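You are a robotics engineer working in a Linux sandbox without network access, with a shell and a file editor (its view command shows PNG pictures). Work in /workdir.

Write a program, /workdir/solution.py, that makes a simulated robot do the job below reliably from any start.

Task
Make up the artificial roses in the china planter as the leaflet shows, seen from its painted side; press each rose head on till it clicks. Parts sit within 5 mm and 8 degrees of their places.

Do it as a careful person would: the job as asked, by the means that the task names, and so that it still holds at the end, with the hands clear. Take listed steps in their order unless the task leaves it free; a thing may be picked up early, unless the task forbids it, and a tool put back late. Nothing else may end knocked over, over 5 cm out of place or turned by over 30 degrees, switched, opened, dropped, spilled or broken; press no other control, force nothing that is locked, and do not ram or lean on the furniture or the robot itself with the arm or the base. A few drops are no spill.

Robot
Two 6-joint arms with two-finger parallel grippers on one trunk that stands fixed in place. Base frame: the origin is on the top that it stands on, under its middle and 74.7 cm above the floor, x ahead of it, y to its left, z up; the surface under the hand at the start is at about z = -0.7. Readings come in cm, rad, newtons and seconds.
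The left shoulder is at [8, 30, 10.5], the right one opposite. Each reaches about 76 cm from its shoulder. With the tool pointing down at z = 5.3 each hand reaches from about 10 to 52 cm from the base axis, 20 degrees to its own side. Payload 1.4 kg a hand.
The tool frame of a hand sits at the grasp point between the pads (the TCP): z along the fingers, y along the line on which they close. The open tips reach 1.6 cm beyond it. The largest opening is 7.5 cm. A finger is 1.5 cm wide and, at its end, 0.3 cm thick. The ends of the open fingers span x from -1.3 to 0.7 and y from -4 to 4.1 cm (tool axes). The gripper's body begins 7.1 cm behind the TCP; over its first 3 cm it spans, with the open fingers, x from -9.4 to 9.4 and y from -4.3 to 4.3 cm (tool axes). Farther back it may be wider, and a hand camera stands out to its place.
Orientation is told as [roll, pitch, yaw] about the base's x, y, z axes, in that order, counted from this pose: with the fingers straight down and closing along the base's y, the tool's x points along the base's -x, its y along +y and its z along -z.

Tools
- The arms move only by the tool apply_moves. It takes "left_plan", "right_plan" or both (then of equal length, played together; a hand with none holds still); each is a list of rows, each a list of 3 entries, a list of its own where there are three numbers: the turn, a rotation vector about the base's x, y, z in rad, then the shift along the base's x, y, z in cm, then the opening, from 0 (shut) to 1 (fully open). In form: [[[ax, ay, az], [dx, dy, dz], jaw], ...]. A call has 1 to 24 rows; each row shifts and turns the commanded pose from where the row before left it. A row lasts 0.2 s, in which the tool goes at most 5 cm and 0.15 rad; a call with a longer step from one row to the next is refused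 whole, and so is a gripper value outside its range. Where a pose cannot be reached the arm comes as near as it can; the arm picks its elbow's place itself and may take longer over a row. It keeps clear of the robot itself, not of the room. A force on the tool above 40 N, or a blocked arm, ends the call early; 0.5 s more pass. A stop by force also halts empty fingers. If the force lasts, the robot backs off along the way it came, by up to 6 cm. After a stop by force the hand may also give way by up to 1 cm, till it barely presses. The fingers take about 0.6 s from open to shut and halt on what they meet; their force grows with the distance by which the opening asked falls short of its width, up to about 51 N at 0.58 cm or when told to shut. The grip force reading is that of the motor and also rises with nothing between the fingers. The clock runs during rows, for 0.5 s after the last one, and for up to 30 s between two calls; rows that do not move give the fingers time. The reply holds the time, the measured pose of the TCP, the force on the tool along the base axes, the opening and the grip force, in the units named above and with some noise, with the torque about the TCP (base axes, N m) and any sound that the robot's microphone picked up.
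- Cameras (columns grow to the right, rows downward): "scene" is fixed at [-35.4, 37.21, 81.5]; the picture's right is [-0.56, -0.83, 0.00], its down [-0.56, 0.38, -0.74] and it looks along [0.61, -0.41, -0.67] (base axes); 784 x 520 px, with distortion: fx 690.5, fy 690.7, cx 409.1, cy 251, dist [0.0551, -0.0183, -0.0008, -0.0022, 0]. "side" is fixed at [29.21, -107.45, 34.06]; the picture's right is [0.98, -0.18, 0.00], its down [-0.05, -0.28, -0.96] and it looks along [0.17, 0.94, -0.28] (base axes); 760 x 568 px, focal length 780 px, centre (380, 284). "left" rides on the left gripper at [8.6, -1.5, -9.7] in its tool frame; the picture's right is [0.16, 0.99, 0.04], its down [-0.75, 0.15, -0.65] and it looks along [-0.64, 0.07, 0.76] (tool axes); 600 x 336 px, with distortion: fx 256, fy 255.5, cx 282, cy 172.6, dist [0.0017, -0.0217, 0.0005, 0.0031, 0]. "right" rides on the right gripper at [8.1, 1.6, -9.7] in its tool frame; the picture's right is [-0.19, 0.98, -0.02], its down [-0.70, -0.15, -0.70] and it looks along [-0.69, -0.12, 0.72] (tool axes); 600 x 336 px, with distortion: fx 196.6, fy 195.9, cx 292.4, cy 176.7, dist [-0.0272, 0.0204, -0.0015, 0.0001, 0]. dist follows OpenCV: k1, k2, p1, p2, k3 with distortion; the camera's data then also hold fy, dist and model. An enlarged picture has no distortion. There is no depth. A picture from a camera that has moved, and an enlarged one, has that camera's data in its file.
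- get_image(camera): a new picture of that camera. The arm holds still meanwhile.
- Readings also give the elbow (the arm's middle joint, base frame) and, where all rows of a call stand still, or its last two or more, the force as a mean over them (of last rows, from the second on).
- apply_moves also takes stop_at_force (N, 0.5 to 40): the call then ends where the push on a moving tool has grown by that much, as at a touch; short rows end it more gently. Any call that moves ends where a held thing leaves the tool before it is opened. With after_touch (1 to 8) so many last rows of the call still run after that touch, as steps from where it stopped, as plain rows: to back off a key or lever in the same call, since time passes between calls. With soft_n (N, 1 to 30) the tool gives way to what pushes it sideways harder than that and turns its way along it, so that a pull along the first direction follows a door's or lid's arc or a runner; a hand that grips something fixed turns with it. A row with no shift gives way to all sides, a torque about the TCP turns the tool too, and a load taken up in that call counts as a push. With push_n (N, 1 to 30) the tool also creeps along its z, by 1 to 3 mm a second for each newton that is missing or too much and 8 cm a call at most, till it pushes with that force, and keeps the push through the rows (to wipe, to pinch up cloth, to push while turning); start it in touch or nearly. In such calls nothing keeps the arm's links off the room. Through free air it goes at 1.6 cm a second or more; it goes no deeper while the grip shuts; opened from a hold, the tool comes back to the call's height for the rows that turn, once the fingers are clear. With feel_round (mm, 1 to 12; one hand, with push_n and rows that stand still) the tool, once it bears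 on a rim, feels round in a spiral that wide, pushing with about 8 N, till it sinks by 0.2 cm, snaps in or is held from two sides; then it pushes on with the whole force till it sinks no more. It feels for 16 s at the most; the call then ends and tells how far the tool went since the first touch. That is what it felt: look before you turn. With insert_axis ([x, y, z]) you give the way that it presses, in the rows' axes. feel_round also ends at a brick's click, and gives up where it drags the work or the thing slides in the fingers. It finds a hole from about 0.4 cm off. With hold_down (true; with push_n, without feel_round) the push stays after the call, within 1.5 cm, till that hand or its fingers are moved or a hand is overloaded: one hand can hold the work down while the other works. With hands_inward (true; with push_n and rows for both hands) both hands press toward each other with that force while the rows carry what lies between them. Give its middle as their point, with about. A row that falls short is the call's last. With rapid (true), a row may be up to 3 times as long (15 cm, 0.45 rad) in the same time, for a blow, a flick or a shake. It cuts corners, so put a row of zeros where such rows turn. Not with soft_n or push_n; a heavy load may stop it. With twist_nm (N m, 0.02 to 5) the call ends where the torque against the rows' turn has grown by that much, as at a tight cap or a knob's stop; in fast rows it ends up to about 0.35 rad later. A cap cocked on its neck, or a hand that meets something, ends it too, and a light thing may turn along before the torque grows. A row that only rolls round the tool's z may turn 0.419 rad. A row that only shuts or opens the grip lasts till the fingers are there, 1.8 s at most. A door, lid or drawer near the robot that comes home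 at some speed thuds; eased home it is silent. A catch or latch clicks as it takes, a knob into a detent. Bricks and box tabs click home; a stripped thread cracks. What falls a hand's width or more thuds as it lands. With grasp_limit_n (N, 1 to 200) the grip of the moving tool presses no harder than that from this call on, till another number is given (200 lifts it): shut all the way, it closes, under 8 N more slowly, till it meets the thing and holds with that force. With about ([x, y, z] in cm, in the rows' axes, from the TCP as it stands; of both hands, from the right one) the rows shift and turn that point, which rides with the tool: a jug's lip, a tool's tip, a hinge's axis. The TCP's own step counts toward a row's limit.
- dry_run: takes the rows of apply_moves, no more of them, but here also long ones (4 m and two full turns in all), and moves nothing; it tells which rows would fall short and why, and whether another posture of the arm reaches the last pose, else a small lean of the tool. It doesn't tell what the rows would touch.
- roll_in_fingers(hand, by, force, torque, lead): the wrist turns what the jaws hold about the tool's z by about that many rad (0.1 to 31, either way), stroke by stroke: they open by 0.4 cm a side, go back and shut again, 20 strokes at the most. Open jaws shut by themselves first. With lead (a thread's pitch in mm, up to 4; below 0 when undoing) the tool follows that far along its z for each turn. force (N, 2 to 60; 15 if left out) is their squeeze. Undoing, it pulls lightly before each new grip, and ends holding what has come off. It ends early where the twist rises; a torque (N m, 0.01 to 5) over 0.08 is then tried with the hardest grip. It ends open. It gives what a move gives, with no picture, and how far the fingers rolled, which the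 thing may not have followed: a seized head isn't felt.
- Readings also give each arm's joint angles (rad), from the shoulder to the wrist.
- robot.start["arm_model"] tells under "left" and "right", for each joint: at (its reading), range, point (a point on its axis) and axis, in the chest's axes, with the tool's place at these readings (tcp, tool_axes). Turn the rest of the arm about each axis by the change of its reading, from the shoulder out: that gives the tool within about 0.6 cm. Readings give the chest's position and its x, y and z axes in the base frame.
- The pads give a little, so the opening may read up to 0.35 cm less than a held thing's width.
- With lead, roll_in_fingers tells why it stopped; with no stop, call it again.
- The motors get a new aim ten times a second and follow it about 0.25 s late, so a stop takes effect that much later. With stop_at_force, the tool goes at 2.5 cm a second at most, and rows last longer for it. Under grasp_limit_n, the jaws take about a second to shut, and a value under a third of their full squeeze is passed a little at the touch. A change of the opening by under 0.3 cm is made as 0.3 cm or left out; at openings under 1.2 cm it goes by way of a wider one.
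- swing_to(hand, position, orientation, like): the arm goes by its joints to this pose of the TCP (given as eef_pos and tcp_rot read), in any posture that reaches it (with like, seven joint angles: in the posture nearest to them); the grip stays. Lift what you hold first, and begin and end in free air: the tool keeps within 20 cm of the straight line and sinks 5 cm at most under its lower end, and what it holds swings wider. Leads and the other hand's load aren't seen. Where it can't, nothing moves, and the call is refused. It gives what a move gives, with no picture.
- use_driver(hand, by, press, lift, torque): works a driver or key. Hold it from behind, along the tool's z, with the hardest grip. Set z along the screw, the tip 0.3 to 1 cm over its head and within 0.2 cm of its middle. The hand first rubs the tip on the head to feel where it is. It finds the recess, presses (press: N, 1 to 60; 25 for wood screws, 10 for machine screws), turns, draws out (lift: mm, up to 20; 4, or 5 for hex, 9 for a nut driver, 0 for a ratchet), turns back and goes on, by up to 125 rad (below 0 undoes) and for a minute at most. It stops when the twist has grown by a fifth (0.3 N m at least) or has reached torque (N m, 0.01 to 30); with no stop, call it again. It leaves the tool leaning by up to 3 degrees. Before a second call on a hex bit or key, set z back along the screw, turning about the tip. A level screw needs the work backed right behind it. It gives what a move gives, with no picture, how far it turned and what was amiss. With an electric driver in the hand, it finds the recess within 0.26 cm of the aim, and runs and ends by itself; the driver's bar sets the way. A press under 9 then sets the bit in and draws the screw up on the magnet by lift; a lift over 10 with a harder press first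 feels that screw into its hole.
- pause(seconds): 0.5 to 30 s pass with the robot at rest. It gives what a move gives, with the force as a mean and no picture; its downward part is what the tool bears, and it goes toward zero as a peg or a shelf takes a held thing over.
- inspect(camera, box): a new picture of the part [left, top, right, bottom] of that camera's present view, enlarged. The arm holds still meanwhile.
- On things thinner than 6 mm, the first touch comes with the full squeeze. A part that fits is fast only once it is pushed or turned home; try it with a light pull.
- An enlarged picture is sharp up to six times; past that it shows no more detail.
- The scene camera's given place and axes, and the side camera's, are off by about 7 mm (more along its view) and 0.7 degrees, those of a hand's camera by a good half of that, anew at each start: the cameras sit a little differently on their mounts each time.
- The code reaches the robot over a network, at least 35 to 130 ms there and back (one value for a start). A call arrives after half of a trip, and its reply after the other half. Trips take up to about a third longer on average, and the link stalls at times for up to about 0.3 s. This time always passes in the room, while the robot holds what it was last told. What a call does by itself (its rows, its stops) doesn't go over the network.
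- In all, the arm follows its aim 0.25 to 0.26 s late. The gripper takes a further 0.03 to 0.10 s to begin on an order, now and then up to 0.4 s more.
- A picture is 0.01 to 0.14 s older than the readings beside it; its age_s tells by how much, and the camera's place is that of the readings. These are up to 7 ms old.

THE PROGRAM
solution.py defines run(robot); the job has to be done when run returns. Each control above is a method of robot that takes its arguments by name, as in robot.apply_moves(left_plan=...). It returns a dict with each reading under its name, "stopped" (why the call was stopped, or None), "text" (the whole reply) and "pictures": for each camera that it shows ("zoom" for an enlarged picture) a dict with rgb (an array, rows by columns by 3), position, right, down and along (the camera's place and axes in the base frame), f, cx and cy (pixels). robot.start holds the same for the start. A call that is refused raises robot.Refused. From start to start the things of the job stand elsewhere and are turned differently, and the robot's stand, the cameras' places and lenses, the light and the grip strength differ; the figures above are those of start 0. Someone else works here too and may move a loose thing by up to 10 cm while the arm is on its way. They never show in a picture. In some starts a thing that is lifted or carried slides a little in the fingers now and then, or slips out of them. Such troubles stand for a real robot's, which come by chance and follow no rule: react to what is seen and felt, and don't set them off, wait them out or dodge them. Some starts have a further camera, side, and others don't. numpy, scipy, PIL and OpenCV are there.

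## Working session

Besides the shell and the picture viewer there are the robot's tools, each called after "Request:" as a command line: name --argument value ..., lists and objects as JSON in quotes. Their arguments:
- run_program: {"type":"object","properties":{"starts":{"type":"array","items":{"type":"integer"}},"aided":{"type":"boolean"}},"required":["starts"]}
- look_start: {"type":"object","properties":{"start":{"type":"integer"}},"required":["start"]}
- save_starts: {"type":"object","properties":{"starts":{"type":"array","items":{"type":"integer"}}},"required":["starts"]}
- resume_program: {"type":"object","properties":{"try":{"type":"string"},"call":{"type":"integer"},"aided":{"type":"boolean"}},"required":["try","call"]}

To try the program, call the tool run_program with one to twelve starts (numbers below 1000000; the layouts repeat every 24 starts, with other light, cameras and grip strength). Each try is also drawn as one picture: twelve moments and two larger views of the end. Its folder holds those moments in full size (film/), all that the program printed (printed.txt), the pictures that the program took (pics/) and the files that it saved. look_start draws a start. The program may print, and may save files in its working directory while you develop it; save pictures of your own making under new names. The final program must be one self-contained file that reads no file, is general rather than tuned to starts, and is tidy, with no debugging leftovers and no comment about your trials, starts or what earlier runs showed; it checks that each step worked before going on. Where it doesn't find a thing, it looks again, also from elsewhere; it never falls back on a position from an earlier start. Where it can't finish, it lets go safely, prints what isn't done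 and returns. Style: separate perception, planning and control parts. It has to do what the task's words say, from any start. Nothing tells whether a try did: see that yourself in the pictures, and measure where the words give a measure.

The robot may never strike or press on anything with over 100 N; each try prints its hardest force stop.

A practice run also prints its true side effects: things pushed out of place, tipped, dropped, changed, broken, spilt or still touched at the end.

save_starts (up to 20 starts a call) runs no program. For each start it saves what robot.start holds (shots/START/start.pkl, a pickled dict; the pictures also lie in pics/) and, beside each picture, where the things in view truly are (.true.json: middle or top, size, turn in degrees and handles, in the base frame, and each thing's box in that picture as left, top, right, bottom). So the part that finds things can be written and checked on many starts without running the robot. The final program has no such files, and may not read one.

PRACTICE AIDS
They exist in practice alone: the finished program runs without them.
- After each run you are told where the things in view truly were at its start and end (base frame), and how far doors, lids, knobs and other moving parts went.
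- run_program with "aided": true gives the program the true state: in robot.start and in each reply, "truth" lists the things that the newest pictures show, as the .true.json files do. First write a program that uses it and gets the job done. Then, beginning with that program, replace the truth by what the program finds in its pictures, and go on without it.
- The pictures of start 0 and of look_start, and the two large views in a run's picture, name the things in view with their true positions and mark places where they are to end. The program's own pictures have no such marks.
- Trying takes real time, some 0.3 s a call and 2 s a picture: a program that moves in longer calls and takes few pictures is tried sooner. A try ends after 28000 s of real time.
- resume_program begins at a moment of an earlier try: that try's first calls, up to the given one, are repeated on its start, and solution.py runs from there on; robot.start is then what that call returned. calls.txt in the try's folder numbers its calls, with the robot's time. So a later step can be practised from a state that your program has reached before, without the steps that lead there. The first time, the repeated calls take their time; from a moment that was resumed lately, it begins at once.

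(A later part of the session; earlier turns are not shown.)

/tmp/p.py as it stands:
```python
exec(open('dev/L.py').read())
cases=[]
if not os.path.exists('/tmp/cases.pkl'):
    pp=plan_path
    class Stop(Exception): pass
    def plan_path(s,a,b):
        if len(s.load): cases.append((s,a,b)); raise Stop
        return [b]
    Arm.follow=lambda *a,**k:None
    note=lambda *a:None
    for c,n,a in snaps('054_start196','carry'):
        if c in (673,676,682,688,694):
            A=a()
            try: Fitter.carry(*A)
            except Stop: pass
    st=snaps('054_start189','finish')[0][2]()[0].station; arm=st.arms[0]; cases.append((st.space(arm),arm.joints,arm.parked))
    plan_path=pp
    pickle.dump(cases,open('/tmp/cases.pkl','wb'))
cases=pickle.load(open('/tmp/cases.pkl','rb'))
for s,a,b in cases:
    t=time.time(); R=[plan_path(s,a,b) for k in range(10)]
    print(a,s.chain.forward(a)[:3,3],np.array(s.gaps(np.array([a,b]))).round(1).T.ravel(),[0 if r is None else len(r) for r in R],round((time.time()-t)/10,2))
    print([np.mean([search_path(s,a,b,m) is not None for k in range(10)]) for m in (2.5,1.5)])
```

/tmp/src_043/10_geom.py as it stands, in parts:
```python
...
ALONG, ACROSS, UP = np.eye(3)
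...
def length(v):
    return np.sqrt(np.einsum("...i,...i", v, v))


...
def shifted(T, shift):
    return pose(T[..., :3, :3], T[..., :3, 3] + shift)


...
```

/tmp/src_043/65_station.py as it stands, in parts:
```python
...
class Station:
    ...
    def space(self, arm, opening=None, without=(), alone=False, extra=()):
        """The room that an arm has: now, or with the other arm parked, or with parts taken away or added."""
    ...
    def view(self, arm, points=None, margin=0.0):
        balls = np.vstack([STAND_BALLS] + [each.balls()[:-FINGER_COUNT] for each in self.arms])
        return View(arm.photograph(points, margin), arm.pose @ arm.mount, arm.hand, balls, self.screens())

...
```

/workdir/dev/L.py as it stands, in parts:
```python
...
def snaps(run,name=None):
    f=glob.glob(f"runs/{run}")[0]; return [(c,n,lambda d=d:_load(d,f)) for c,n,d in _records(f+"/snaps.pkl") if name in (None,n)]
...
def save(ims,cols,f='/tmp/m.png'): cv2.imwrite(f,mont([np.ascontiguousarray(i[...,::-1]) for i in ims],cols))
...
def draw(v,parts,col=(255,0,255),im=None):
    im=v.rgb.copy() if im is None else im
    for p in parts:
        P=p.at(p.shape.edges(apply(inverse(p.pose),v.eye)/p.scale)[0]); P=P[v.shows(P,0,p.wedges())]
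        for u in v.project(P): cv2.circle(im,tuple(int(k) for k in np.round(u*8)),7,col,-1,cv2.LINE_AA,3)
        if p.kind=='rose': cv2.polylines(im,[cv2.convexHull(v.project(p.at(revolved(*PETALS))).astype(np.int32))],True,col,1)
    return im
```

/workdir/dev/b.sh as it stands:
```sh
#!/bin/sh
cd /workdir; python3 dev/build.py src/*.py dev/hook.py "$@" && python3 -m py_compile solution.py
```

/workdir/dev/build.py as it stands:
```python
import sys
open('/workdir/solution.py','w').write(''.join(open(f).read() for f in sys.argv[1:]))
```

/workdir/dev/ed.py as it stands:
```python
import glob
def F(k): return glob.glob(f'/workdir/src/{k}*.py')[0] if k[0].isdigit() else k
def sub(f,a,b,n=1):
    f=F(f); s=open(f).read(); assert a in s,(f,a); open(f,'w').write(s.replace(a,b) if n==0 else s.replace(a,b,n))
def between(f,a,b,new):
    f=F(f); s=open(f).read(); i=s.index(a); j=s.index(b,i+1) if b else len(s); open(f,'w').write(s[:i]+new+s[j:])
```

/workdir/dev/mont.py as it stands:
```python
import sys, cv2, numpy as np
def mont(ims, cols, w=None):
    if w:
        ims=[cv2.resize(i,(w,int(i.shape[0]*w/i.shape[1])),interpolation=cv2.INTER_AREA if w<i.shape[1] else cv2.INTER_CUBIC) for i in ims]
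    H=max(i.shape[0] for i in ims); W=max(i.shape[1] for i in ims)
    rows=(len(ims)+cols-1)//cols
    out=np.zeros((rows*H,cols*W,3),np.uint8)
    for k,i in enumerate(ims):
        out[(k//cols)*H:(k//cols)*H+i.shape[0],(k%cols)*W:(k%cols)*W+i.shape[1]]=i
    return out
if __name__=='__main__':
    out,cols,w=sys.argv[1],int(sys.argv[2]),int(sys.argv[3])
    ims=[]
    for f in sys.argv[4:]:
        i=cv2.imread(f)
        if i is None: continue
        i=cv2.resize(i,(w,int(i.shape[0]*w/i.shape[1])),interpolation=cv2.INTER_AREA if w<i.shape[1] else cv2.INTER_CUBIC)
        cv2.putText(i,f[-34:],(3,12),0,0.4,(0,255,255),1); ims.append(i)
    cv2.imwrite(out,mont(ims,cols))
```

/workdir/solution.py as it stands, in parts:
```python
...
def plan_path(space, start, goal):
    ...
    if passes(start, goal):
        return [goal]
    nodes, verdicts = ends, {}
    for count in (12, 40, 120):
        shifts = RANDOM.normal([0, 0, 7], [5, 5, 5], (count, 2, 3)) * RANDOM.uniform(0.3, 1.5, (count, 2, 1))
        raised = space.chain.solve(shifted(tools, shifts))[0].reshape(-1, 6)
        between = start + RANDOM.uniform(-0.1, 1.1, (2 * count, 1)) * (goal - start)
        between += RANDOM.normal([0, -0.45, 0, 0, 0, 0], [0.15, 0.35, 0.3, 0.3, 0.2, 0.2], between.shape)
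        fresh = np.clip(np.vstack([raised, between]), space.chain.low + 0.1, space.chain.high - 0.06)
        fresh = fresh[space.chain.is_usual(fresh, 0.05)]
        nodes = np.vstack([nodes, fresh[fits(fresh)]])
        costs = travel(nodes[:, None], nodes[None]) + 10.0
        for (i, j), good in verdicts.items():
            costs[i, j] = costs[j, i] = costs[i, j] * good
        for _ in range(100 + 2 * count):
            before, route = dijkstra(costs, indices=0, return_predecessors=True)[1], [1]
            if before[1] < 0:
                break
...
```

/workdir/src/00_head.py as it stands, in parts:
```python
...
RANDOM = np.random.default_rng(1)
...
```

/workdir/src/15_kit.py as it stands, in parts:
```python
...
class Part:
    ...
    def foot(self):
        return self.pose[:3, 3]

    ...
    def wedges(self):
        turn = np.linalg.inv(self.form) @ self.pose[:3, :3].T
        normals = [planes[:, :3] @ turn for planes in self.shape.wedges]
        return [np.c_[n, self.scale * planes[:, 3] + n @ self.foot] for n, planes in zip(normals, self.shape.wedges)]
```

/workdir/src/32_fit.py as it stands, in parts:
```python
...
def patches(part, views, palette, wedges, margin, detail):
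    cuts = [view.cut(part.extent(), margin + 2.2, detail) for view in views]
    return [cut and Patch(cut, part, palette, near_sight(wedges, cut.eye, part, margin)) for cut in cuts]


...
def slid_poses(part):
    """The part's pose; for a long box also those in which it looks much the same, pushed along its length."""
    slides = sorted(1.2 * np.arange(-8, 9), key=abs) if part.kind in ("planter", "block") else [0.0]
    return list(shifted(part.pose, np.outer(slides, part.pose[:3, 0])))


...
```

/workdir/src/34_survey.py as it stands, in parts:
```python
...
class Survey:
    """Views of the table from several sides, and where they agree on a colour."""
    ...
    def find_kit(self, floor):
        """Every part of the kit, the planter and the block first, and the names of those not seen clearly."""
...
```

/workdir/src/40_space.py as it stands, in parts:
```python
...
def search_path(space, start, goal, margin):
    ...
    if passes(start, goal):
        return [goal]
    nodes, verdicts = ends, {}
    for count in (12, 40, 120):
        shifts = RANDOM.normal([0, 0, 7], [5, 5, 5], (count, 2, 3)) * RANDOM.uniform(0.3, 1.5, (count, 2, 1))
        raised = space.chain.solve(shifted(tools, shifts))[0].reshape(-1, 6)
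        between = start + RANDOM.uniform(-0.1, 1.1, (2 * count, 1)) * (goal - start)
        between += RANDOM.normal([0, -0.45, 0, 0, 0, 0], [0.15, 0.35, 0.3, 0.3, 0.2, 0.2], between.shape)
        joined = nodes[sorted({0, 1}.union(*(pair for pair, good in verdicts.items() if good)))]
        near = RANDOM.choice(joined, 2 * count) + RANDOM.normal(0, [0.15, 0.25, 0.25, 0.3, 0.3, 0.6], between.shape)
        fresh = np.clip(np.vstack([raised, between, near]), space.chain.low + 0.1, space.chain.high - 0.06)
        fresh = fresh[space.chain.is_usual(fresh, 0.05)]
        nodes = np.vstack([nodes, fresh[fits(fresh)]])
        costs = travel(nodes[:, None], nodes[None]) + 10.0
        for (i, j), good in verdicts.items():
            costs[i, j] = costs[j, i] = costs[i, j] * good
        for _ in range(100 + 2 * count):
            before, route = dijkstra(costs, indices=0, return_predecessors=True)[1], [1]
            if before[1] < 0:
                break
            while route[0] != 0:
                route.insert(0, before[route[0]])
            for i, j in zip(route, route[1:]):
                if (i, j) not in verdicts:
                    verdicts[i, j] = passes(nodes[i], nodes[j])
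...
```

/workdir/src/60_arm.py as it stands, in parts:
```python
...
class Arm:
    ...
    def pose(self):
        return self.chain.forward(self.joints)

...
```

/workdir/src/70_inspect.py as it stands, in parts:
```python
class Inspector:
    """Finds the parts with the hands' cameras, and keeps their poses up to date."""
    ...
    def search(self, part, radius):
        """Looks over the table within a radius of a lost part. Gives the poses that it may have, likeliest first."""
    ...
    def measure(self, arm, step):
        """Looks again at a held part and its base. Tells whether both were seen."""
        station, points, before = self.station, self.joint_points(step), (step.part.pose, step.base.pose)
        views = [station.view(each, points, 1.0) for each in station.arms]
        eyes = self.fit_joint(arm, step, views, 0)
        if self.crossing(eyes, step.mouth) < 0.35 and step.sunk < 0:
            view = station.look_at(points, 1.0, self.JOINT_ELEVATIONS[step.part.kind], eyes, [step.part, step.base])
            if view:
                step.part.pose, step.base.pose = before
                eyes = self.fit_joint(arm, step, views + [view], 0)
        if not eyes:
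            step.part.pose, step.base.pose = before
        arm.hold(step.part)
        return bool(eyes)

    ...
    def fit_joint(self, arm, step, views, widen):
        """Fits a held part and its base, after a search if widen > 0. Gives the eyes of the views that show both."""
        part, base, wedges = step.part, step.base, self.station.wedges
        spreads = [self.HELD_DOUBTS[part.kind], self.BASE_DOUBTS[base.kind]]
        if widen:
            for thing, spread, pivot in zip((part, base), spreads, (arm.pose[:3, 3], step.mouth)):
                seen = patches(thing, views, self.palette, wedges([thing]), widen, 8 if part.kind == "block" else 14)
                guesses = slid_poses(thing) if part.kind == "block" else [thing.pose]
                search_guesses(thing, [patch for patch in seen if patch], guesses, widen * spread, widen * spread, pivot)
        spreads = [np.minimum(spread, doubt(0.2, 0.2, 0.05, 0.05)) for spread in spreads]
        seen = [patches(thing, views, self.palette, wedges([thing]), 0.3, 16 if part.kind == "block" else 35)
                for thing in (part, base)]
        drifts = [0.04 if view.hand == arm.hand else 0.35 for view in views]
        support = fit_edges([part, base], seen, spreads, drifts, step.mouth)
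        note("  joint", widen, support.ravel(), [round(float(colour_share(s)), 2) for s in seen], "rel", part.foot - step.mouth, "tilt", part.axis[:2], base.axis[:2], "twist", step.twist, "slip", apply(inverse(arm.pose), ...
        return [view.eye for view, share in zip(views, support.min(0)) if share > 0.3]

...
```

View /tmp/m.png

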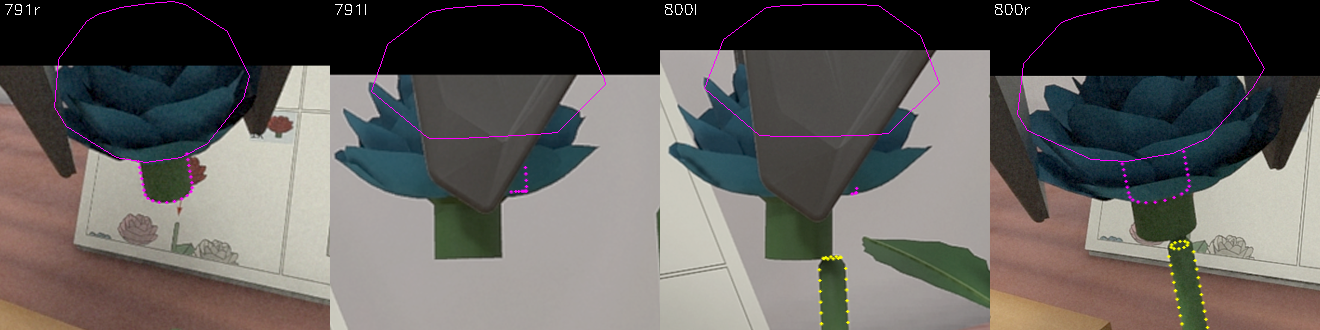

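```bash
cd /workdir && cat src/32_fit.py
```

```text
# ---- Fitting the parts' shapes to pictures ----

def doubt(shift, height=None, tilt=0.0, turn=0.0, scale=0.0):
    """How far a part may be from where it is believed to be: turns about x, y, z, shifts, and scale."""
    return np.array([tilt, tilt, turn, shift, shift, shift if height is None else height, scale]) + 1e-4


def displace(part, change, pivot):
    part.pose = turned(part.pose, rot_exp(change[:3]), pivot)
    part.pose = shifted(part.pose, change[3:6] + change[6] * (part.foot - pivot))
    part.scale *= 1 + change[6]


def near_sight(wedges, eye, part, margin):
    """Those wedges that may stand between the eye and a part."""
    line = np.linspace(part.middle, eye, 30)
    reach = length(part.extent() - part.middle).max() + margin + 1.5
    return [planes for planes in wedges if (line @ planes[:, :3].T - planes[:, 3]).max(1).min() < reach]


class Patch:
    """The piece of one view that shows one part, with its edges and colours worked out."""

    def __init__(self, view, part, palette, wedges):
        self.view, self.part, self.wedges = view, part, wedges
        self.detail = view.pixels_per_cm(part.middle)
        level = blur(np.log(view.rgb.astype(np.float32) + 14), 1.1)
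        self.slope = [cv2.Sobel(level, cv2.CV_32F, *order, scale=0.125) for order in ((1, 0), (0, 1))]
        xx, yy, xy = ((self.slope[i] * self.slope[j]).sum(2) for i, j in ((0, 0), (1, 1), (0, 1)))
        strongest = cv2.dilate(xx + yy, np.ones((5, 5), np.uint8)) + 0.022 ** 2
        masks = [palette.mask(view, colour) for colour in part.shape.clouds]
        self.maps = np.dstack([(xx - yy) / strongest, 2 * xy / strongest, masks[0], masks[-1]])

    def edges(self):
        """The part's edge points that this view should show, their normals in the picture, and their spacing."""
        part, view = self.part, self.view
        points, tangents = part.shape.edges(part.local(view.eye))
        points, ahead = part.at(points), part.at(points + 0.01 * tangents)
        shown = view.shows(points, 3, self.wedges + part.wedges())
        along = unit(view.project(ahead[shown]) - view.project(points[shown]))
        return points[shown], along[:, ::-1] * [1, -1], length(tangents[shown])

    def outline(self, corners, width):
        """Pairs of points just inside and just outside the outline of one of the part's pieces."""
        view, corners = self.view, self.part.at(corners)
        loop = corners[cv2.convexHull(np.float32(view.project(corners)), returnPoints=False)[:, 0]]
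        loop = np.vstack([loop, loop[0]])
        steps = np.diff(loop, axis=0)
        along = np.r_[0, np.cumsum(length(steps))]
        marks = np.linspace(0, along[-1], 2 + int(along[-1] / max(1.5 * self.part.shape.spacing, 0.06 * min(along[-1], 15))))[:-1]
        side = np.clip(np.searchsorted(along, marks, "right") - 1, 0, len(steps) - 1)
        points = loop[side] + unit(steps)[side] * (marks - along[side])[:, None]
        out = width * unit(np.cross(steps[side], points - view.eye))
        free = np.isinf(first_hit(view.eye, unit(points + out - view.eye), None, self.part.wedges()))
        free &= view.shows(points, 0, self.wedges) & view.shows(points + out, 0, self.wedges)
        return (points - 0.6 * out)[free], (points + 0.6 * out)[free]

    def clouds(self):
        clouds = [self.part.at(cloud) for cloud in self.part.shape.clouds.values()]
        return [cloud[self.view.shows(cloud, 0, self.wedges + self.part.wedges())] for cloud in clouds]

    def probes(self, width):
        """Points and their weights on the maps; a part that is where it is thought to be scores high."""
        points, normals, _ = self.edges()
        twice, gain = 2 * bearing(normals), math.hypot(1, width * self.detail) / (len(points) + 12)
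        probes = [np.c_[points, gain * np.cos(twice), gain * np.sin(twice), np.zeros((len(points), 2))]]
        colours, regions = list(self.part.shape.clouds), [(cloud, k, 0.3) for k, cloud in enumerate(self.clouds())]
        for colour, corners in self.part.shape.pieces:
            inside, outside = self.outline(corners, width + 0.12)
            regions += [(inside, colours.index(colour), 1.0), (outside, colours.index(colour), -1.0)]
        total = 10 + sum(len(points) * max(weight, 0) for points, _, weight in regions)
        for points, channel, weight in regions:
            probes.append(np.c_[points, np.tile(np.eye(4)[2 + channel] * 2 * weight / total, (len(points), 1))])
        probes = np.float32(np.vstack(probes))
        return probes[:, :3], probes[:, 3:]

    def cover(self):
        """How much of the part should show here, and how much of that has its colour."""
        cloud = self.clouds()[-1]
        if not len(cloud):
            return 0.0, 0.0
        cloud = cloud + 0.2 * (self.part.middle - cloud) * (self.part.kind == "rose")
        count = len(list(self.part.shape.clouds.values())[-1]) / 2
        return len(cloud) / count, sample(self.maps[..., 3], self.view.project(cloud)[None]).sum() / count

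    def edge_strength(self, pixels, normals, offsets):
        """How sharply the colour changes across the model's edges, at some offsets from them."""
        places = pixels[:, None] + offsets[:, None] * normals[:, None]
        dx, dy = (sample(slope, places) for slope in self.slope)
        nx, ny = normals.T[:, :, None, None]
        return np.maximum(length(dx * nx + dy * ny) - 1.5 * length(dy * nx - dx * ny), 0)

    def match(self, shift, window):
        """Finds the part's edges in the picture, all moved alike by up to window cm from shift pixels.

        Gives the model's points, their normals, where each was found, how well, and its likely error.
        """
        points, normals, spacing = self.edges()
        if len(points) < 5:
            return np.zeros((0, 3)), np.zeros((0, 2)), np.zeros((0, 2)), np.zeros(0), np.zeros(0)
        pixels = self.view.project(points) + shift
        slack, window = np.maximum((0.03 + 0.08 * spacing) * self.detail, 1.2), window * self.detail
        half = int(1.5 * window + 3 * slack.max()) + 2
        offsets = np.arange(-half, half + 1)
        strength = self.edge_strength(pixels, normals, offsets)
        peaks = (strength >= ndimage.maximum_filter1d(strength, 3)) * strength ** 2 / (strength ** 2 + 0.018 ** 2)
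        smooth = ndimage.gaussian_filter1d(peaks, 0.7 * slack.min())
        moves = grid(*[np.linspace(-window, window, 2 * int(window) + 3)] * 2)
        rows = np.arange(len(points))
        votes = smooth[rows, np.rint(moves @ normals.T).astype(int) + half].sum(1)
        expected = normals @ moves[np.argmax(votes * np.exp(-0.25 * (length(moves) / window) ** 2))]
        worth = peaks * np.exp(-0.5 * ((offsets - expected[:, None]) / (1.5 * slack[:, None])) ** 2)
        best = (worth * strength ** 0.3)[:, 1:-1].argmax(1) + 1
        found = offsets[best] + peak_offset(*(strength[rows, best + step] for step in (-1, 0, 1)))
        noise = 0.02 + 0.06 * spacing + 0.4 / self.detail
        return points, normals, pixels + found[:, None] * normals, worth[rows, best], noise


def patches(part, views, palette, wedges, margin, detail):
    cuts = [view.cut(part.extent(), margin + 2.2, detail) for view in views]
    return [cut and Patch(cut, part, palette, near_sight(wedges, cut.eye, part, margin)) for cut in cuts]


def search_pose(part, seen, spread, pivot=None):
    """Moves a part, within spread, to where the patches bear it out best. Gives the score."""
    pivot = part.middle if pivot is None else pivot
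    size = length(part.extent() - pivot).max()
    reach = max(spread[3:6].max(), 0.7 * size * spread[:3].max())
    total, root, score = np.zeros(7), np.diag(spread), 0.0
    for stage, width in enumerate([w for w in (0.7, 0.35, 0.2) if w < 0.6 * reach] + [0.12, 0.1]):
        tests = [(patch.view, blur(patch.maps, width * patch.detail), *patch.probes(width)) for patch in seen]
        mean = np.zeros(7)
        for count in (300 if stage else 1200, 250, 200):
            tries = mean + RANDOM.normal(size=(count, 7)) @ root.T
            turns = rot_exp(tries[:, :3]) * (1 + tries[:, 6, None, None])
            scores = -0.012 * (((total + tries) / spread) ** 2).sum(1)
            for view, maps, points, weights in tests:
                if len(points):
                    moved = apply(pose(turns, pivot + tries[:, 3:6]), points - pivot)
                    scores += sample(maps, view.project(moved)).reshape(count, -1) @ weights.ravel() / len(tests)
            best = tries[np.argsort(-scores)[:20]]
            mean, score = np.average(best, 0, np.linspace(1, 0, 20) ** 2), scores.max()
            root = np.linalg.cholesky(1.3 * np.cov(best.T) + np.diag(0.04 * spread) ** 2)
        displace(part, mean, pivot)
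        total, pivot = total + mean, pivot + mean[3:6]
    return score


def search_guesses(part, seen, guesses, spread, wider, pivot=None):
    """Moves a part to the best pose near any of the guesses, of which the first is the most likely. Gives the score."""
    results, scale = [], part.scale
    for k, guess in enumerate(guesses):
        part.pose, part.scale = guess, scale
        score = search_pose(part, seen, wider if k else spread, pivot)
        results.append((score - 0.05 * (k > 0), part.pose, part.scale))
    score, part.pose, part.scale = max(results, key=lambda result: result[0])
    return score


def search_drift(seen, drift):
    """The shift across the line of sight, of about drift cm at most, that best lays parts on one view's patches."""
    moves = grid(*[np.linspace(-2.5 * drift, 2.5 * drift, 3 + 2 * int(30 * drift))] * 2)
    scores = -0.03 * (length(moves) / drift) ** 2
    for patch in filter(None, seen):
        points, weights = patch.probes(0.1)
        if len(points):
            pixels = patch.view.project(points + (moves @ patch.view.camera[:3, :2].T)[:, None])
            scores += sample(blur(patch.maps, 0.08 * patch.detail), pixels).reshape(len(moves), -1) @ weights.ravel()
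    return moves[scores.argmax()]


def fit_edges(parts, seen, spreads, drifts=0.15, pivot=None):
    """Fits parts to their edges. seen holds each part's patches; each view may be off as a whole by its drift.

    Gives the share of each part's edges that was found in each view.
    """
    count = len(seen[0])
    drifts = np.full(count, drifts)
    pivots = [part.middle if pivot is None else pivot for part in parts]
    prior = np.r_[np.concatenate(spreads), np.repeat(drifts, 2)] ** -2.0
    first = 7 * len(parts)
    total = np.concatenate([np.zeros(first), *map(search_drift, zip(*seen), drifts)])
    for window in (0.3, 0.15, 0.07, 0.03):
        rows, misses, weights, noise, owners = [], [], [], [], []
        for (i, j), patch in np.ndenumerate(np.array(seen, object)):
            if patch is None:
                continue
            view, drift = patch.view, slice(first + 2 * j, first + 2 * j + 2)
            detail = view.pixels_per_cm(pivots[0])
            points, normals, found, worth, errors = patch.match(total[drift] * detail, window)
            local = apply(inverse(view.camera), points)
            pull = np.c_[normals, -(normals * local[:, :2]).sum(1) / local[:, 2]] * view.f / local[:, 2:]
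            pull, lever = pull @ view.camera[:3, :3].T / detail, points - pivots[i]
            rows.append(np.zeros((len(points), len(prior))))
            rows[-1][:, 7 * i:7 * i + 7] = np.c_[np.cross(lever, pull), pull, (lever * pull).sum(1)]
            rows[-1][:, drift] = normals
            misses.append((((found - view.project(points)) / detail - total[drift]) * normals).sum(1))
            weights.append(worth)
            noise.extend(errors)
            owners += [i * count + j] * len(points)
        if not owners:
            return np.zeros((len(parts), count))
        rows, misses, weights, noise = np.vstack(rows), np.concatenate(misses), np.concatenate(weights), np.array(noise)
        step = np.zeros(len(prior))
        for tolerance in (8, 3, 1.5, 1, 1):
            trust = weights / (1 + ((misses - rows @ step) / (tolerance * noise)) ** 2) / (1.5 * noise) ** 2
            normal = rows.T * trust @ rows + np.diag(prior)
            step = np.linalg.solve(normal, rows.T * trust @ misses - prior * total)
        for i, part in enumerate(parts):
            displace(part, step[7 * i:7 * i + 7], pivots[i])
            pivots[i] = pivots[i] + step[7 * i + 3:7 * i + 6]
        total += step
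    agree = (weights > 0.25) & (np.abs(misses - rows @ step) < 1.5 * noise)
    found, sought = (np.bincount(owners, values, len(parts) * count) for values in (agree, None))
    return (found / (sought + 3)).reshape(len(parts), count)


def place_part(part, views, palette, wedges, spread, guesses=None):
    """Fits a part to views, from the best of some guesses at its pose. Gives the share of it that is borne out."""
    coarse, fine, by_chance = (8, 16, 0.16) if part.kind in ("planter", "block") else (12, 35, 0.08)
    seen = [patch for patch in patches(part, views, palette, wedges, 2 * spread[3], coarse) if patch]
    wider = spread if part.kind == "planter" else np.maximum(spread, doubt(0, 0, 0.2, 0.2))
    score = search_guesses(part, seen, [part.pose] if guesses is None else guesses, spread, wider)
    seen = patches(part, views, palette, wedges, 0.3, fine)
    if part.kind == "rose" or not seen:
        note("  place", part.name, score, colour_share(seen), part.foot, part.axis)
        return max(colour_share(seen), score - 0.15)
    support = fit_edges([part], [seen], [np.minimum(spread, doubt(0.3, 0.3, 0.06, 0.06, 0.02))])[0]
    note("  place", part.name, score, support, colour_share(seen), part.foot, part.axis)
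    return min(colour_share(seen), max(support) - by_chance)


def colour_share(seen):
    """How much of a part has its colour, in the worst of the patches that should show it."""
    covers = [patch.cover() for patch in seen if patch]
    most = max([shown for shown, _ in covers], default=0.0)
    return min([found / shown for shown, found in covers if shown > max(0.4 * most, 0.05)], default=0.0)


def is_lying(part, floor):
    return bool(part.middle[2] < floor + 3.6)


def toppled(block):
    """The pose into which a block drops from standing on an edge."""
    corners, faces = block.extent(), np.vstack([block.pose[:3, :3].T, -block.pose[:3, :3].T])
    return turned(block.pose, rot_between(faces[faces[:, 2].argmax()], UP), corners[np.argsort(corners[:, 2])[:2]].mean(0))


def slid_poses(part):
    """The part's pose; for a long box also those in which it looks much the same, pushed along its length."""
    slides = sorted(1.2 * np.arange(-8, 9), key=abs) if part.kind in ("planter", "block") else [0.0]
    return list(shifted(part.pose, np.outer(slides, part.pose[:3, 0])))


def resting_poses(part, floor):
    """The part's pose, and then the other ways in which it might rest there."""
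    poses = slid_poses(part)
    if not is_lying(part, floor):
        turns = {"block": np.outer((-0.17, 0.17), part.pose[:3, 1]), "leaf": np.outer(np.arange(0.4, 3, 0.4), part.axis)}
        return poses + [turned(part.pose, rot_exp(turn), part.middle) for turn in turns.get(part.kind, ())]
    if part.kind == "stem":
        return [part.pose, part.pose, turned(part.pose, rot_z(math.pi), part.middle)]
    for rest in REST_POSES[part.kind]:
        R = rot_z(bearing(part.pose[:3, 0])) @ rest
        if angle_between(R[:, 2], part.axis) > 0.3:
            foot = part.middle - R[:, 2] * part.scale * part.shape.bulk[0]
            poses.append(pose(R, np.r_[foot[:2], floor - part.scale * (part.shape.corners @ R[2]).min()]))
    return poses
```

```bash
cd /workdir && cat dev/show.py; cat > /tmp/d.py <<'E'
exec(open('dev/L.py').read())
S=[a for c,n,a in snaps('054_start191','fit_joint') if c==791]
sp=search_guesses
def search_guesses(part,*a,**k):
    f=part.foot.copy(); s=sp(part,*a,**k); print('     search',part.name,part.foot-f,round(s,2)); return s
for k in range(4):
    A=S[0](); I,arm,step,views,w=A
    if not k: print(step.part.foot-step.mouth,[(v.hand,v.eye-step.mouth) for v in views], arm.hand)
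    Inspector.fit_joint(*A)
A=S[0](); I,arm,step,views,w=A
save([draw(v,[step.part,step.base]) for v in views],2)
E
python3 /tmp/d.py | cut -c1-200
```

```text
exec(open('dev/L.py').read())
def crop(v,P,r,size=330):
    c=v.project(P[None])[0]; k=size/(2*r*v.pixels_per_cm(P)); M=np.array([[k,0,size/2-k*c[0]],[0,k,size/2-k*c[1]]])
    w=View(dict(rgb=cv2.warpAffine(v.rgb,M,(size,size),flags=cv2.INTER_CUBIC),f=v.f*k,cx=k*v.centre[0]+M[0,2]+.5,cy=k*v.centre[1]+M[1,2]+.5),v.camera,v.hand,v.balls,v.wedges)
    w.rgb=np.uint8(255*(w.rgb/255.)**.7); return w
def show(run,calls,r=None,size=330):
    ims=[]
    for c,n,get in snaps(run):
        if c not in calls or n not in('fit','fit_joint'): continue
        a=get(); I=a[0]; n=='fit_joint' and a[1].hold(a[2].part); [getattr(I,n)(*a[1:]) for _ in range(int(os.environ.get('N',1)))]
        parts,views,P=([a[1]],a[2],a[1].middle) if n=='fit' else ([a[2].part,a[2].base],a[3],a[2].part.foot+.5*UP)
        for v in views:
            w=crop(v,P,r or (2.2 if n!='fit' else length(parts[0].extent()-P).max()+2.5),size); im=w.rgb.copy(); w.centre=w.centre+DRIFT.get(v.camera.tobytes(),0)*w.pixels_per_cm(P)
            for p,col in zip(parts,((255,0,255),(255,255,0))):
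                Q=p.at(p.shape.edges(p.local(w.eye))[0]); Q=Q[w.shows(Q,0,I.station.wedges())]
                for u in w.project(Q): cv2.circle(im,tuple(int(k) for k in np.round(u*8)),8,col,-1,cv2.LINE_AA,3)
                if p.kind=='rose': cv2.polylines(im,[cv2.convexHull(w.project(p.at(revolved(*PETALS))).astype(np.int32))],True,col,1)
            im=np.ascontiguousarray(im[::-1,::-1]) if w.camera[2,1]>0 else im
            cv2.putText(im,f'{c}{v.hand[0]}',(3,14),0,.5,(255,255,255),1); ims.append(im)
    return ims
if __name__=='__main__':
    ims=[]; r=float(os.environ.get('R',0)); size=int(os.environ.get('S',330))
    for arg in sys.argv[1:]:
        run,cs=arg.split(':'); ims+=show(run,[int(c) for c in cs.split(',')],r,size)
    save(ims,min(1320//size,len(ims)))
[ 0.38 -0.17  2.99] [('right', array([-8.1 , -8.11,  8.31])), ('left', array([-18.27,  17.9 ,   2.63]))] right
     search blue rose [-0.43 -0.35  0.37] 0.86
     search short stem [-0.05 -0.05 -0.09] 1.42
  joint 1 [0.72 0.5  0.85 0.89] [0.98, 0.57] rel [-0.12 -0.57  3.45] tilt [-0.01  0.03] [-0.  0.] twist 0.0 slip [-0.21 -0.02 -1.14] cross 1.0
     search blue rose [-0.41 -0.34  0.37] 0.85
     search short stem [-0.07 -0.05 -0.09] 1.42
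  joint 1 [0.72 0.5  0.85 0.86] [0.97, 0.57] rel [-0.12 -0.57  3.45] tilt [-0.01  0.02] [-0.  0.] twist 0.0 slip [-0.22 -0.02 -1.14] cross 1.0
     search blue rose [-0.4  -0.32  0.37] 0.81
     search short stem [-0.06 -0.06 -0.09] 1.42
  joint 1 [0.83 0.5  0.85 0.89] [0.97, 0.57] rel [-0.11 -0.56  3.45] tilt [-0.02  0.02] [-0.  0.] twist 0.0 slip [-0.22 -0.02 -1.13] cross 1.0
     search blue rose [-0.4  -0.33  0.37] 0.85
     search short stem [-0.05 -0.04 -0.09] 1.42
  joint 1 [0.83 0.5  0.85 0.89] [0.97, 0.57] rel [-0.11 -0.56  3.45] tilt [-0.02  0.02] [-0.  0.] twist 0.0 slip [-0.22 -0.02 -1.13] cross 1.0
```

View /tmp/m.png

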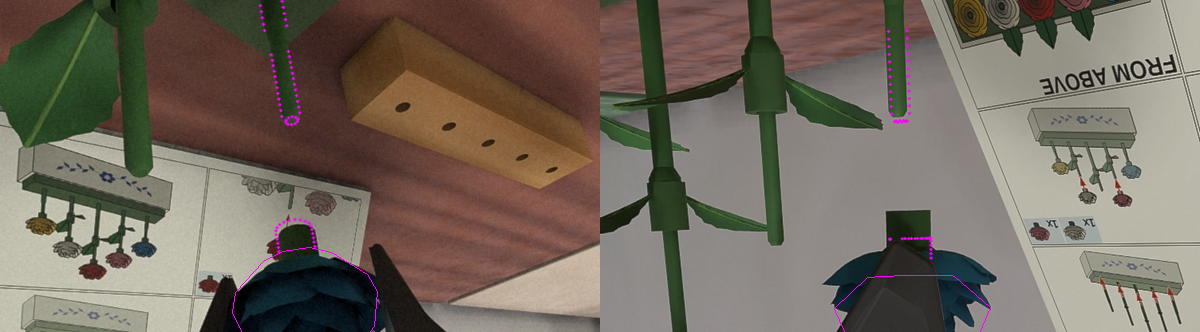

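```bash
cd /workdir && cp -r src /tmp/src_054 && python3 - <<'E'
exec(open('dev/ed.py').read())
sub('40','''        joined = nodes[sorted({0, 1}.union(*(pair for pair, good in verdicts.items() if good)))]
        near = RANDOM.choice(joined, 2 * count) + RANDOM.normal(0, [0.15, 0.25, 0.25, 0.3, 0.3, 0.6], between.shape)
        fresh = np.clip(np.vstack([raised, between, near]), space.chain.low + 0.1, space.chain.high - 0.06)
''','''        fresh = np.clip(np.vstack([raised, between]), space.chain.low + 0.1, space.chain.high - 0.06)
''')
sub('70','''        if widen:
            for thing, spread, pivot in zip((part, base), spreads, (arm.pose[:3, 3], step.mouth)):
                seen = patches(thing, views, self.palette, wedges([thing]), widen, 8 if part.kind == "block" else 14)
                guesses = slid_poses(thing) if part.kind == "block" else [thing.pose]
''','''        if widen:
            slipped = list(shifted(part.pose, np.outer([-0.7, -1.4], UP)))
            for thing, spread, pivot, more in zip((part, base), spreads, (arm.pose[:3, 3], step.mouth), (slipped, [])):
                seen = patches(thing, views, self.palette, wedges([thing]), widen, 8 if part.kind == "block" else 14)
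                guesses = (slid_poses(thing) if part.kind == "block" else [thing.pose]) + more
''')
sub('70',"eyes = self.fit_joint(arm, step, views + [view], 0)","eyes = self.fit_joint(arm, step, views + [view], 1)")
E
cat > /tmp/d.py <<'E'
exec(open('dev/L.py').read())
import re
out=[]
def note(*a): out.append(a)
for run in sys.argv[1:]:
  for run in sorted(glob.glob('runs/'+run)):
    old={}
    for l in open(run+'/notes.txt'):
        if ' joint ' in l: old[int(l.split(']')[0].split('|')[2])]=l
    n=0
    for c,_,a in snaps(run[5:],'fit_joint'):
        l=old[c]; sup=np.array(re.search(r'joint \d \[(.*?)\]',l)[1].split(),float); rel=np.array(re.search(r'rel \[(.*?)\]',l)[1].split(),float)
        if ' joint 0' in l and not (rel[2]>0 and (len(sup)>4 or sup.min()<0.45)): continue
        A=list(a()); A[4]=max(A[4],1); Inspector.fit_joint(*A); o=out[-1]; n+=1
        if length(o[5]-rel)>0.15 or sup.min()<0.45: print(run[9:],c,A[2].part.name,l.split('joint ')[1][0],sup,rel,'->',o[2],o[5],flush=True)
    print(run,n)
E
(python3 /tmp/d.py '054_start18*' '054_start19[0-2]' > /tmp/o1 2>&1 &  python3 /tmp/d.py '054_start19[3-7]' '054_start204' > /tmp/o2 2>&1; wait); cat /tmp/o1 /tmp/o2 | cut -c1-170
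```

```text
runs/054_start187 14
start188 253 long stem 1 [0.92 0.85 0.91 0.   0.92 0.97] [0.48 0.26 2.75] -> [0.92 0.85 0.91 0.   0.92 0.97] [0.48 0.26 2.75]
start188 349 medium stem 1 [0.9  0.92 0.89 0.   0.91 0.92] [0.12 0.24 3.1 ] -> [0.9  0.92 0.89 0.   0.91 0.92] [0.12 0.24 3.1 ]
runs/054_start188 14
runs/054_start189 0
start190 213 block 1 [0.95 0.85 0.7  0.   0.71 0.73] [-0.53  1.23  4.53] -> [0.95 0.85 0.7  0.   0.71 0.73] [-0.53  1.23  4.53]
start190 254 long stem 1 [0.91 0.86 0.76 0.   0.97 0.97] [0.25 0.58 3.29] -> [0.91 0.82 0.76 0.   0.97 0.97] [0.25 0.59 3.29]
start190 262 long stem 0 [0.87 0.91 0.96 0.  ] [ 0.01 -0.07  0.36] -> [0.85 0.91 0.96 0.  ] [ 0.13 -0.14  0.71]
start190 265 long stem 0 [0.88 0.91 0.91 0.96 0.   0.97] [-0.07 -0.02  0.39] -> [0.8  0.91 0.8  0.96 0.   0.97] [-0.07 -0.02  0.7 ]
start190 345 medium stem 1 [0.91 0.88 0.89 0.   0.92 0.95] [0.47 0.34 3.41] -> [0.91 0.88 0.89 0.   0.92 0.95] [0.46 0.34 3.41]
runs/054_start190 16
start191 791 blue rose 1 [0.83 0.5  0.85 0.86] [-0.12 -0.57  3.45] -> [0.18 0.67 0.84 0.86] [ 0.79 -0.46  2.37]
start191 800 blue rose 0 [0.   0.32 0.78 0.78] [-0.06  0.18  1.12] -> [0.84 0.78 0.86 0.84] [0.29 0.55 0.02]
start191 802 blue rose 0 [0.   0.28 0.55 0.79 0.84 0.86] [-0.12  0.14  1.06] -> [0.84 0.83 0.72 0.82 0.82 0.86] [0.28 0.53 0.03]
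start191 810 blue rose 0 [0.65 0.24 0.61 0.82] [0.21 0.32 0.87] -> [0.62 0.83 0.84 0.82] [0.26 0.53 0.06]
start191 812 blue rose 0 [0.63 0.24 0.43 0.69 0.81 0.84] [0.02 0.39 1.12] -> [0.76 0.83 0.69 0.84 0.82 0.88] [0.27 0.54 0.04]
start191 821 blue rose 0 [0.48 0.28 0.48 0.78] [ 0.21 -0.04  1.01] -> [0.75 0.78 0.86 0.82] [ 0.61  0.25 -0.03]
start191 829 blue rose 0 [0.26 0.31 0.55 0.82] [0.35 0.12 0.9 ] -> [0.82 0.78 0.83 0.78] [0.62 0.31 0.05]
start191 831 blue rose 0 [0.82 0.32 0.71 0.61 0.79 0.61] [0.62 0.3  0.78] -> [0.82 0.78 0.78 0.86 0.79 0.68] [0.61 0.29 0.02]
runs/054_start191 22
runs/054_start192 14
runs/054_start193 14
start194 337 medium stem 1 [0.91 0.91 0.89 0.   0.94 0.92] [0.26 0.14 2.51] -> [0.91 0.91 0.89 0.   0.94 0.92] [0.26 0.14 2.51]
runs/054_start194 14
start195 309 long stem 1 [0.92 0.88 0.88 0.   0.97 0.94] [ 0.75 -0.34  3.05] -> [0.92 0.88 0.88 0.   0.97 0.94] [ 0.75 -0.34  3.05]
start195 352 medium stem 1 [0.89 0.83 0.83 0.   0.93 0.86] [-0.5  -0.07  3.12] -> [0.89 0.83 0.8  0.   0.93 0.86] [-0.5  -0.07  3.12]
start195 632 leaf 0 [0.44 0.84 0.87 0.75] [ 0.02 -0.04  0.39] -> [0.81 0.83 0.84 0.78] [-0.36 -0.13  0.41]
runs/054_start195 16
runs/054_start196 14
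start197 331 long stem 1 [0.91 0.92 0.92 0.   0.95 0.94] [0.51 0.13 2.81] -> [0.91 0.92 0.92 0.   0.95 0.94] [0.51 0.13 2.81]
start197 338 long stem 0 [0.92 0.91 0.93 0.  ] [ 0.03 -0.19  0.36] -> [0.92 0.91 0.96 0.  ] [ 0.03 -0.24  0.33]
start197 340 long stem 0 [0.92 0.9  0.93 0.91 0.   0.97] [ 0.05 -0.04  0.45] -> [0.92 0.91 0.95 0.94 0.   0.97] [ 0.05 -0.04  0.44]
start197 350 long stem 0 [0.91 0.91 0.97 0.  ] [-0.06 -0.07  0.45] -> [0.89 0.91 0.97 0.  ] [-0.04 -0.09  0.45]
start197 352 long stem 0 [0.93 0.91 0.93 0.97 0.   0.97] [-0.08 -0.06  0.47] -> [0.91 0.91 0.93 0.97 0.   0.97] [-0.07 -0.06  0.47]
start197 362 long stem 0 [0.93 0.91 0.96 0.  ] [-0.   -0.19  0.44] -> [0.93 0.91 0.96 0.  ] [ 0.03 -0.08  0.5 ]
start197 364 long stem 0 [0.93 0.91 0.94 0.96 0.   0.98] [ 0.05 -0.02  0.53] -> [0.93 0.91 0.94 0.96 0.   0.97] [ 0.05 -0.01  0.53]
start197 451 medium stem 1 [0.92 0.9  0.91 0.   0.94 0.93] [ 0.57 -0.28  2.88] -> [0.92 0.9  0.91 0.   0.94 0.93] [ 0.57 -0.28  2.88]
runs/054_start197 20
start204 222 block 1 [0.82 0.96 0.   0.72] [ 0.39 -0.96  4.85] -> [0.82 0.96 0.   0.71] [ 0.39 -0.96  4.86]
start204 224 block 1 [0.8  0.96 0.74 0.   0.79 0.82] [ 0.26 -1.01  5.  ] -> [0.8  0.96 0.74 0.   0.79 0.82] [ 0.26 -1.01  5.  ]
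start204 308 medium stem 1 [0.89 0.9  0.9  0.   0.92 0.94] [-0.11  0.72  3.35] -> [0.89 0.9  0.9  0.   0.92 0.94] [-0.11  0.72  3.35]
start204 388 short stem 1 [0.9  0.92 0.92 0.   0.77 0.91] [0.11 0.17 1.7 ] -> [0.9  0.92 0.92 0.   0.77 0.91] [0.11 0.17 1.7 ]
start204 397 short stem 0 [0.91 0.87 0.84 0.  ] [-0.01  0.06  0.48] -> [0.91 0.87 0.82 0.  ] [-0.01  0.14  0.53]
start204 399 short stem 0 [0.91 0.87 0.93 0.84 0.   0.81] [0.   0.03 0.47] -> [0.91 0.87 0.93 0.82 0.   0.8 ] [0.01 0.03 0.46]
start204 680 yellow rose 1 [0.79 0.38 0.83 0.84] [-0.24 -0.55  2.97] -> [0.79 0.57 0.66 0.77] [-0.25 -0.55  2.68]
start204 686 yellow rose 0 [0.68 0.32 0.67 0.7 ] [0.01 0.02 0.01] -> [0.75 0.81 0.76 0.88] [-0.01  0.03  0.  ]
runs/054_start204 18
```

```bash
cd /workdir && cat > /tmp/h.py <<'E'
import re,glob,numpy as np,collections
H=collections.defaultdict(list)
for run in sorted(glob.glob('runs/04[23]_*')+glob.glob('runs/054_*')):
    for l in open(run+'/notes.txt'):
        m=re.search(r'\] take (?:\w+ )?(stem|leaf|rose|block)',l)
        if m: kind=m[1]
        if ' joint ' in l:
            sup=np.array(re.search(r'joint \d \[(.*?)\]',l)[1].split(),float).reshape(2,-1); rel=np.array(re.search(r'rel \[(.*?)\]',l)[1].split(),float)
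            if rel[2]>-0.3:
                H[kind,'part'].append(sup[0].min()); H[kind,'base'].append(sup[1].min())
                if 0<sup.min()<0.58 and 'start191' not in run: print(run[5:],l.split(']')[0].split('|')[2],kind,l.split('joint ')[1][:1],sup.ravel())
for k,v in H.items(): print(k,np.histogram(v,np.arange(0,1.01,0.1))[0])
E
python3 /tmp/h.py
```

```text
042_start152 763 rose 1 [0.54 0.82 0.71 0.89]
042_start156 629 rose 0 [0.38 0.73 0.87 0.76]
042_start156 861 rose 0 [0.84 0.57 0.87 0.89]
043_start170 345 stem 1 [0.92 0.91 0.9  0.54 0.92 0.91]
043_start177 520 leaf 0 [0.85 0.88 0.84 0.57]
054_start188 713 rose 0 [0.64 0.57 0.93 0.85]
054_start193 667 rose 0 [0.56 0.85 0.89 0.81]
054_start195 570 leaf 1 [0.81 0.52 0.8  0.89]
054_start195 575 leaf 0 [0.51 0.84 0.89 0.73]
054_start195 584 leaf 0 [0.5  0.88 0.87 0.78]
054_start195 597 leaf 0 [0.52 0.86 0.84 0.78]
054_start195 604 leaf 0 [0.49 0.86 0.87 0.77]
054_start195 612 leaf 0 [0.48 0.82 0.87 0.78]
054_start195 618 leaf 0 [0.49 0.83 0.87 0.77]
054_start195 628 leaf 0 [0.48 0.89 0.89 0.76]
054_start195 632 leaf 0 [0.44 0.84 0.87 0.75]
054_start195 640 leaf 0 [0.45 0.91 0.87 0.69]
054_start196 1003 rose 1 [0.88 0.54 0.84 0.85]
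054_start204 680 rose 1 [0.79 0.38 0.83 0.84]
054_start204 686 rose 0 [0.68 0.32 0.67 0.7 ]
('block', 'part') [ 0  0  0  0  0  0  2 10 15 11]
('block', 'base') [12  0  0  0  0  0  5  7 10  4]
('stem', 'part') [  0   0   0   0   0   1   5  21 208 174]
('stem', 'base') [ 90   0   0   0   0   1   9  29 129 151]
('leaf', 'part') [  0   0   0   0   6   4  20 105 157   3]
('leaf', 'base') [  0   0   0   0   0   1   5  49 228  12]
('rose', 'part') [  2   0   4   4   0  10  51  67 252   0]
('rose', 'base') [  0   0   0   0   1   1  16 107 264   1]
```

```bash
cd /workdir && python3 - <<'E'
exec(open('dev/ed.py').read())
sub('70',"eyes = self.fit_joint(arm, step, views + [view], 1)","eyes = self.fit_joint(arm, step, views + [view], 0)")
sub('70','''        return [view.eye for view, share in zip(views, support.min(0)) if share > 0.3]''','''        if not widen and step.sunk < 0.3 and support[0].min() < 0.56:
            return self.fit_joint(arm, step, views, 1)
        return [view.eye for view, share in zip(views, support.min(0)) if share > 0.4]''')
sub('70','''        """Fits a held part and its base, after a search if widen > 0. Gives the eyes of the views that show both."""''','''        """Fits a held part and its base, and gives the eyes of the views that show both.

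        They are searched for first if widen > 0, or if the part does not seem to be where it was in the fingers.
        """''')
sub('40',"for _ in range(100 + 2 * count):","for _ in range(100 + 8 * count):")
E
python3 /tmp/p.py
```

```text
[-2.15 -0.28  2.38  0.79 -0.18  0.61] [-1.27  9.12  5.16] [2.7 3.8 2.2 4.  4.1 2.5] [4, 3, 4, 3, 4, 3, 4, 4, 3, 3] 3.93
[np.float64(0.3), np.float64(0.6)]
[-2.15 -0.29  2.34  0.84 -0.18  0.61] [-1.23  9.22  6.29] [2.8 4.9 2.3 4.  4.1 2.5] [4, 3, 4, 6, 4, 3, 4, 5, 3, 4] 3.17
[np.float64(0.2), np.float64(0.8)]
[-2.15 -0.29  2.34  0.85 -0.18  0.61] [-1.11  9.41  6.34] [3.  5.  2.4 4.  4.1 2.5] [4, 4, 4, 3, 3, 3, 3, 3, 4, 4] 2.23
[np.float64(0.2), np.float64(0.9)]
[-2.15 -0.29  2.34  0.86 -0.18  0.61] [-1.06  9.49  6.33] [3.1 5.  2.5 4.1 4.1 2.5] [4, 3, 4, 3, 4, 4, 4, 5, 4, 4] 3.12
[np.float64(0.8), np.float64(0.9)]
[-2.15 -0.29  2.34  0.86 -0.18  0.61] [-1.01  9.54  6.36] [3.1 5.  2.5 4.1 4.1 2.5] [4, 4, 4, 4, 5, 3, 3, 3, 3, 4] 6.79
[np.float64(0.7), np.float64(0.7)]
[-2.34  0.01  2.09  1.09 -0.63 -1.56] [-7.95  7.54  6.17] [ 4.   4.7  inf  9.3 33.6  inf] [3, 3, 2, 2, 2, 2, 2, 3, 4, 3] 1.58
[np.float64(0.9), np.float64(0.8)]
```

```bash
cd /workdir && dev/b.sh && cat > /tmp/d.py <<'E'
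exec(open('dev/L.py').read())
for run in ('054_start189','043_start184'):
    for c,n,a in snaps(run,'find_kit'):
        P,u=Survey.find_kit(*a()); print(P[-1].foot,u)
E
python3 /tmp/d.py | grep -A9 white | grep -v "leaf\|stems\|redness"; rm -rf runs/0[0-3]*/pics
```

```text
white rose [0.54, 0.28, 0.26] [0.84]
[ 45.27 -28.4   -0.56] []
planter [0.74, 0.63, 0.59] [1.7, 1.53, 1.46]
block [0.85, 0.68, 0.67] [1.73, 1.06, 1.1]
red rose [0.88, 0.75, 0.0] [1.32, 1.18]
--
white rose [0.72, 0.23, 0.22] [1.16]
[ 42.19 -15.17   0.26] []
```

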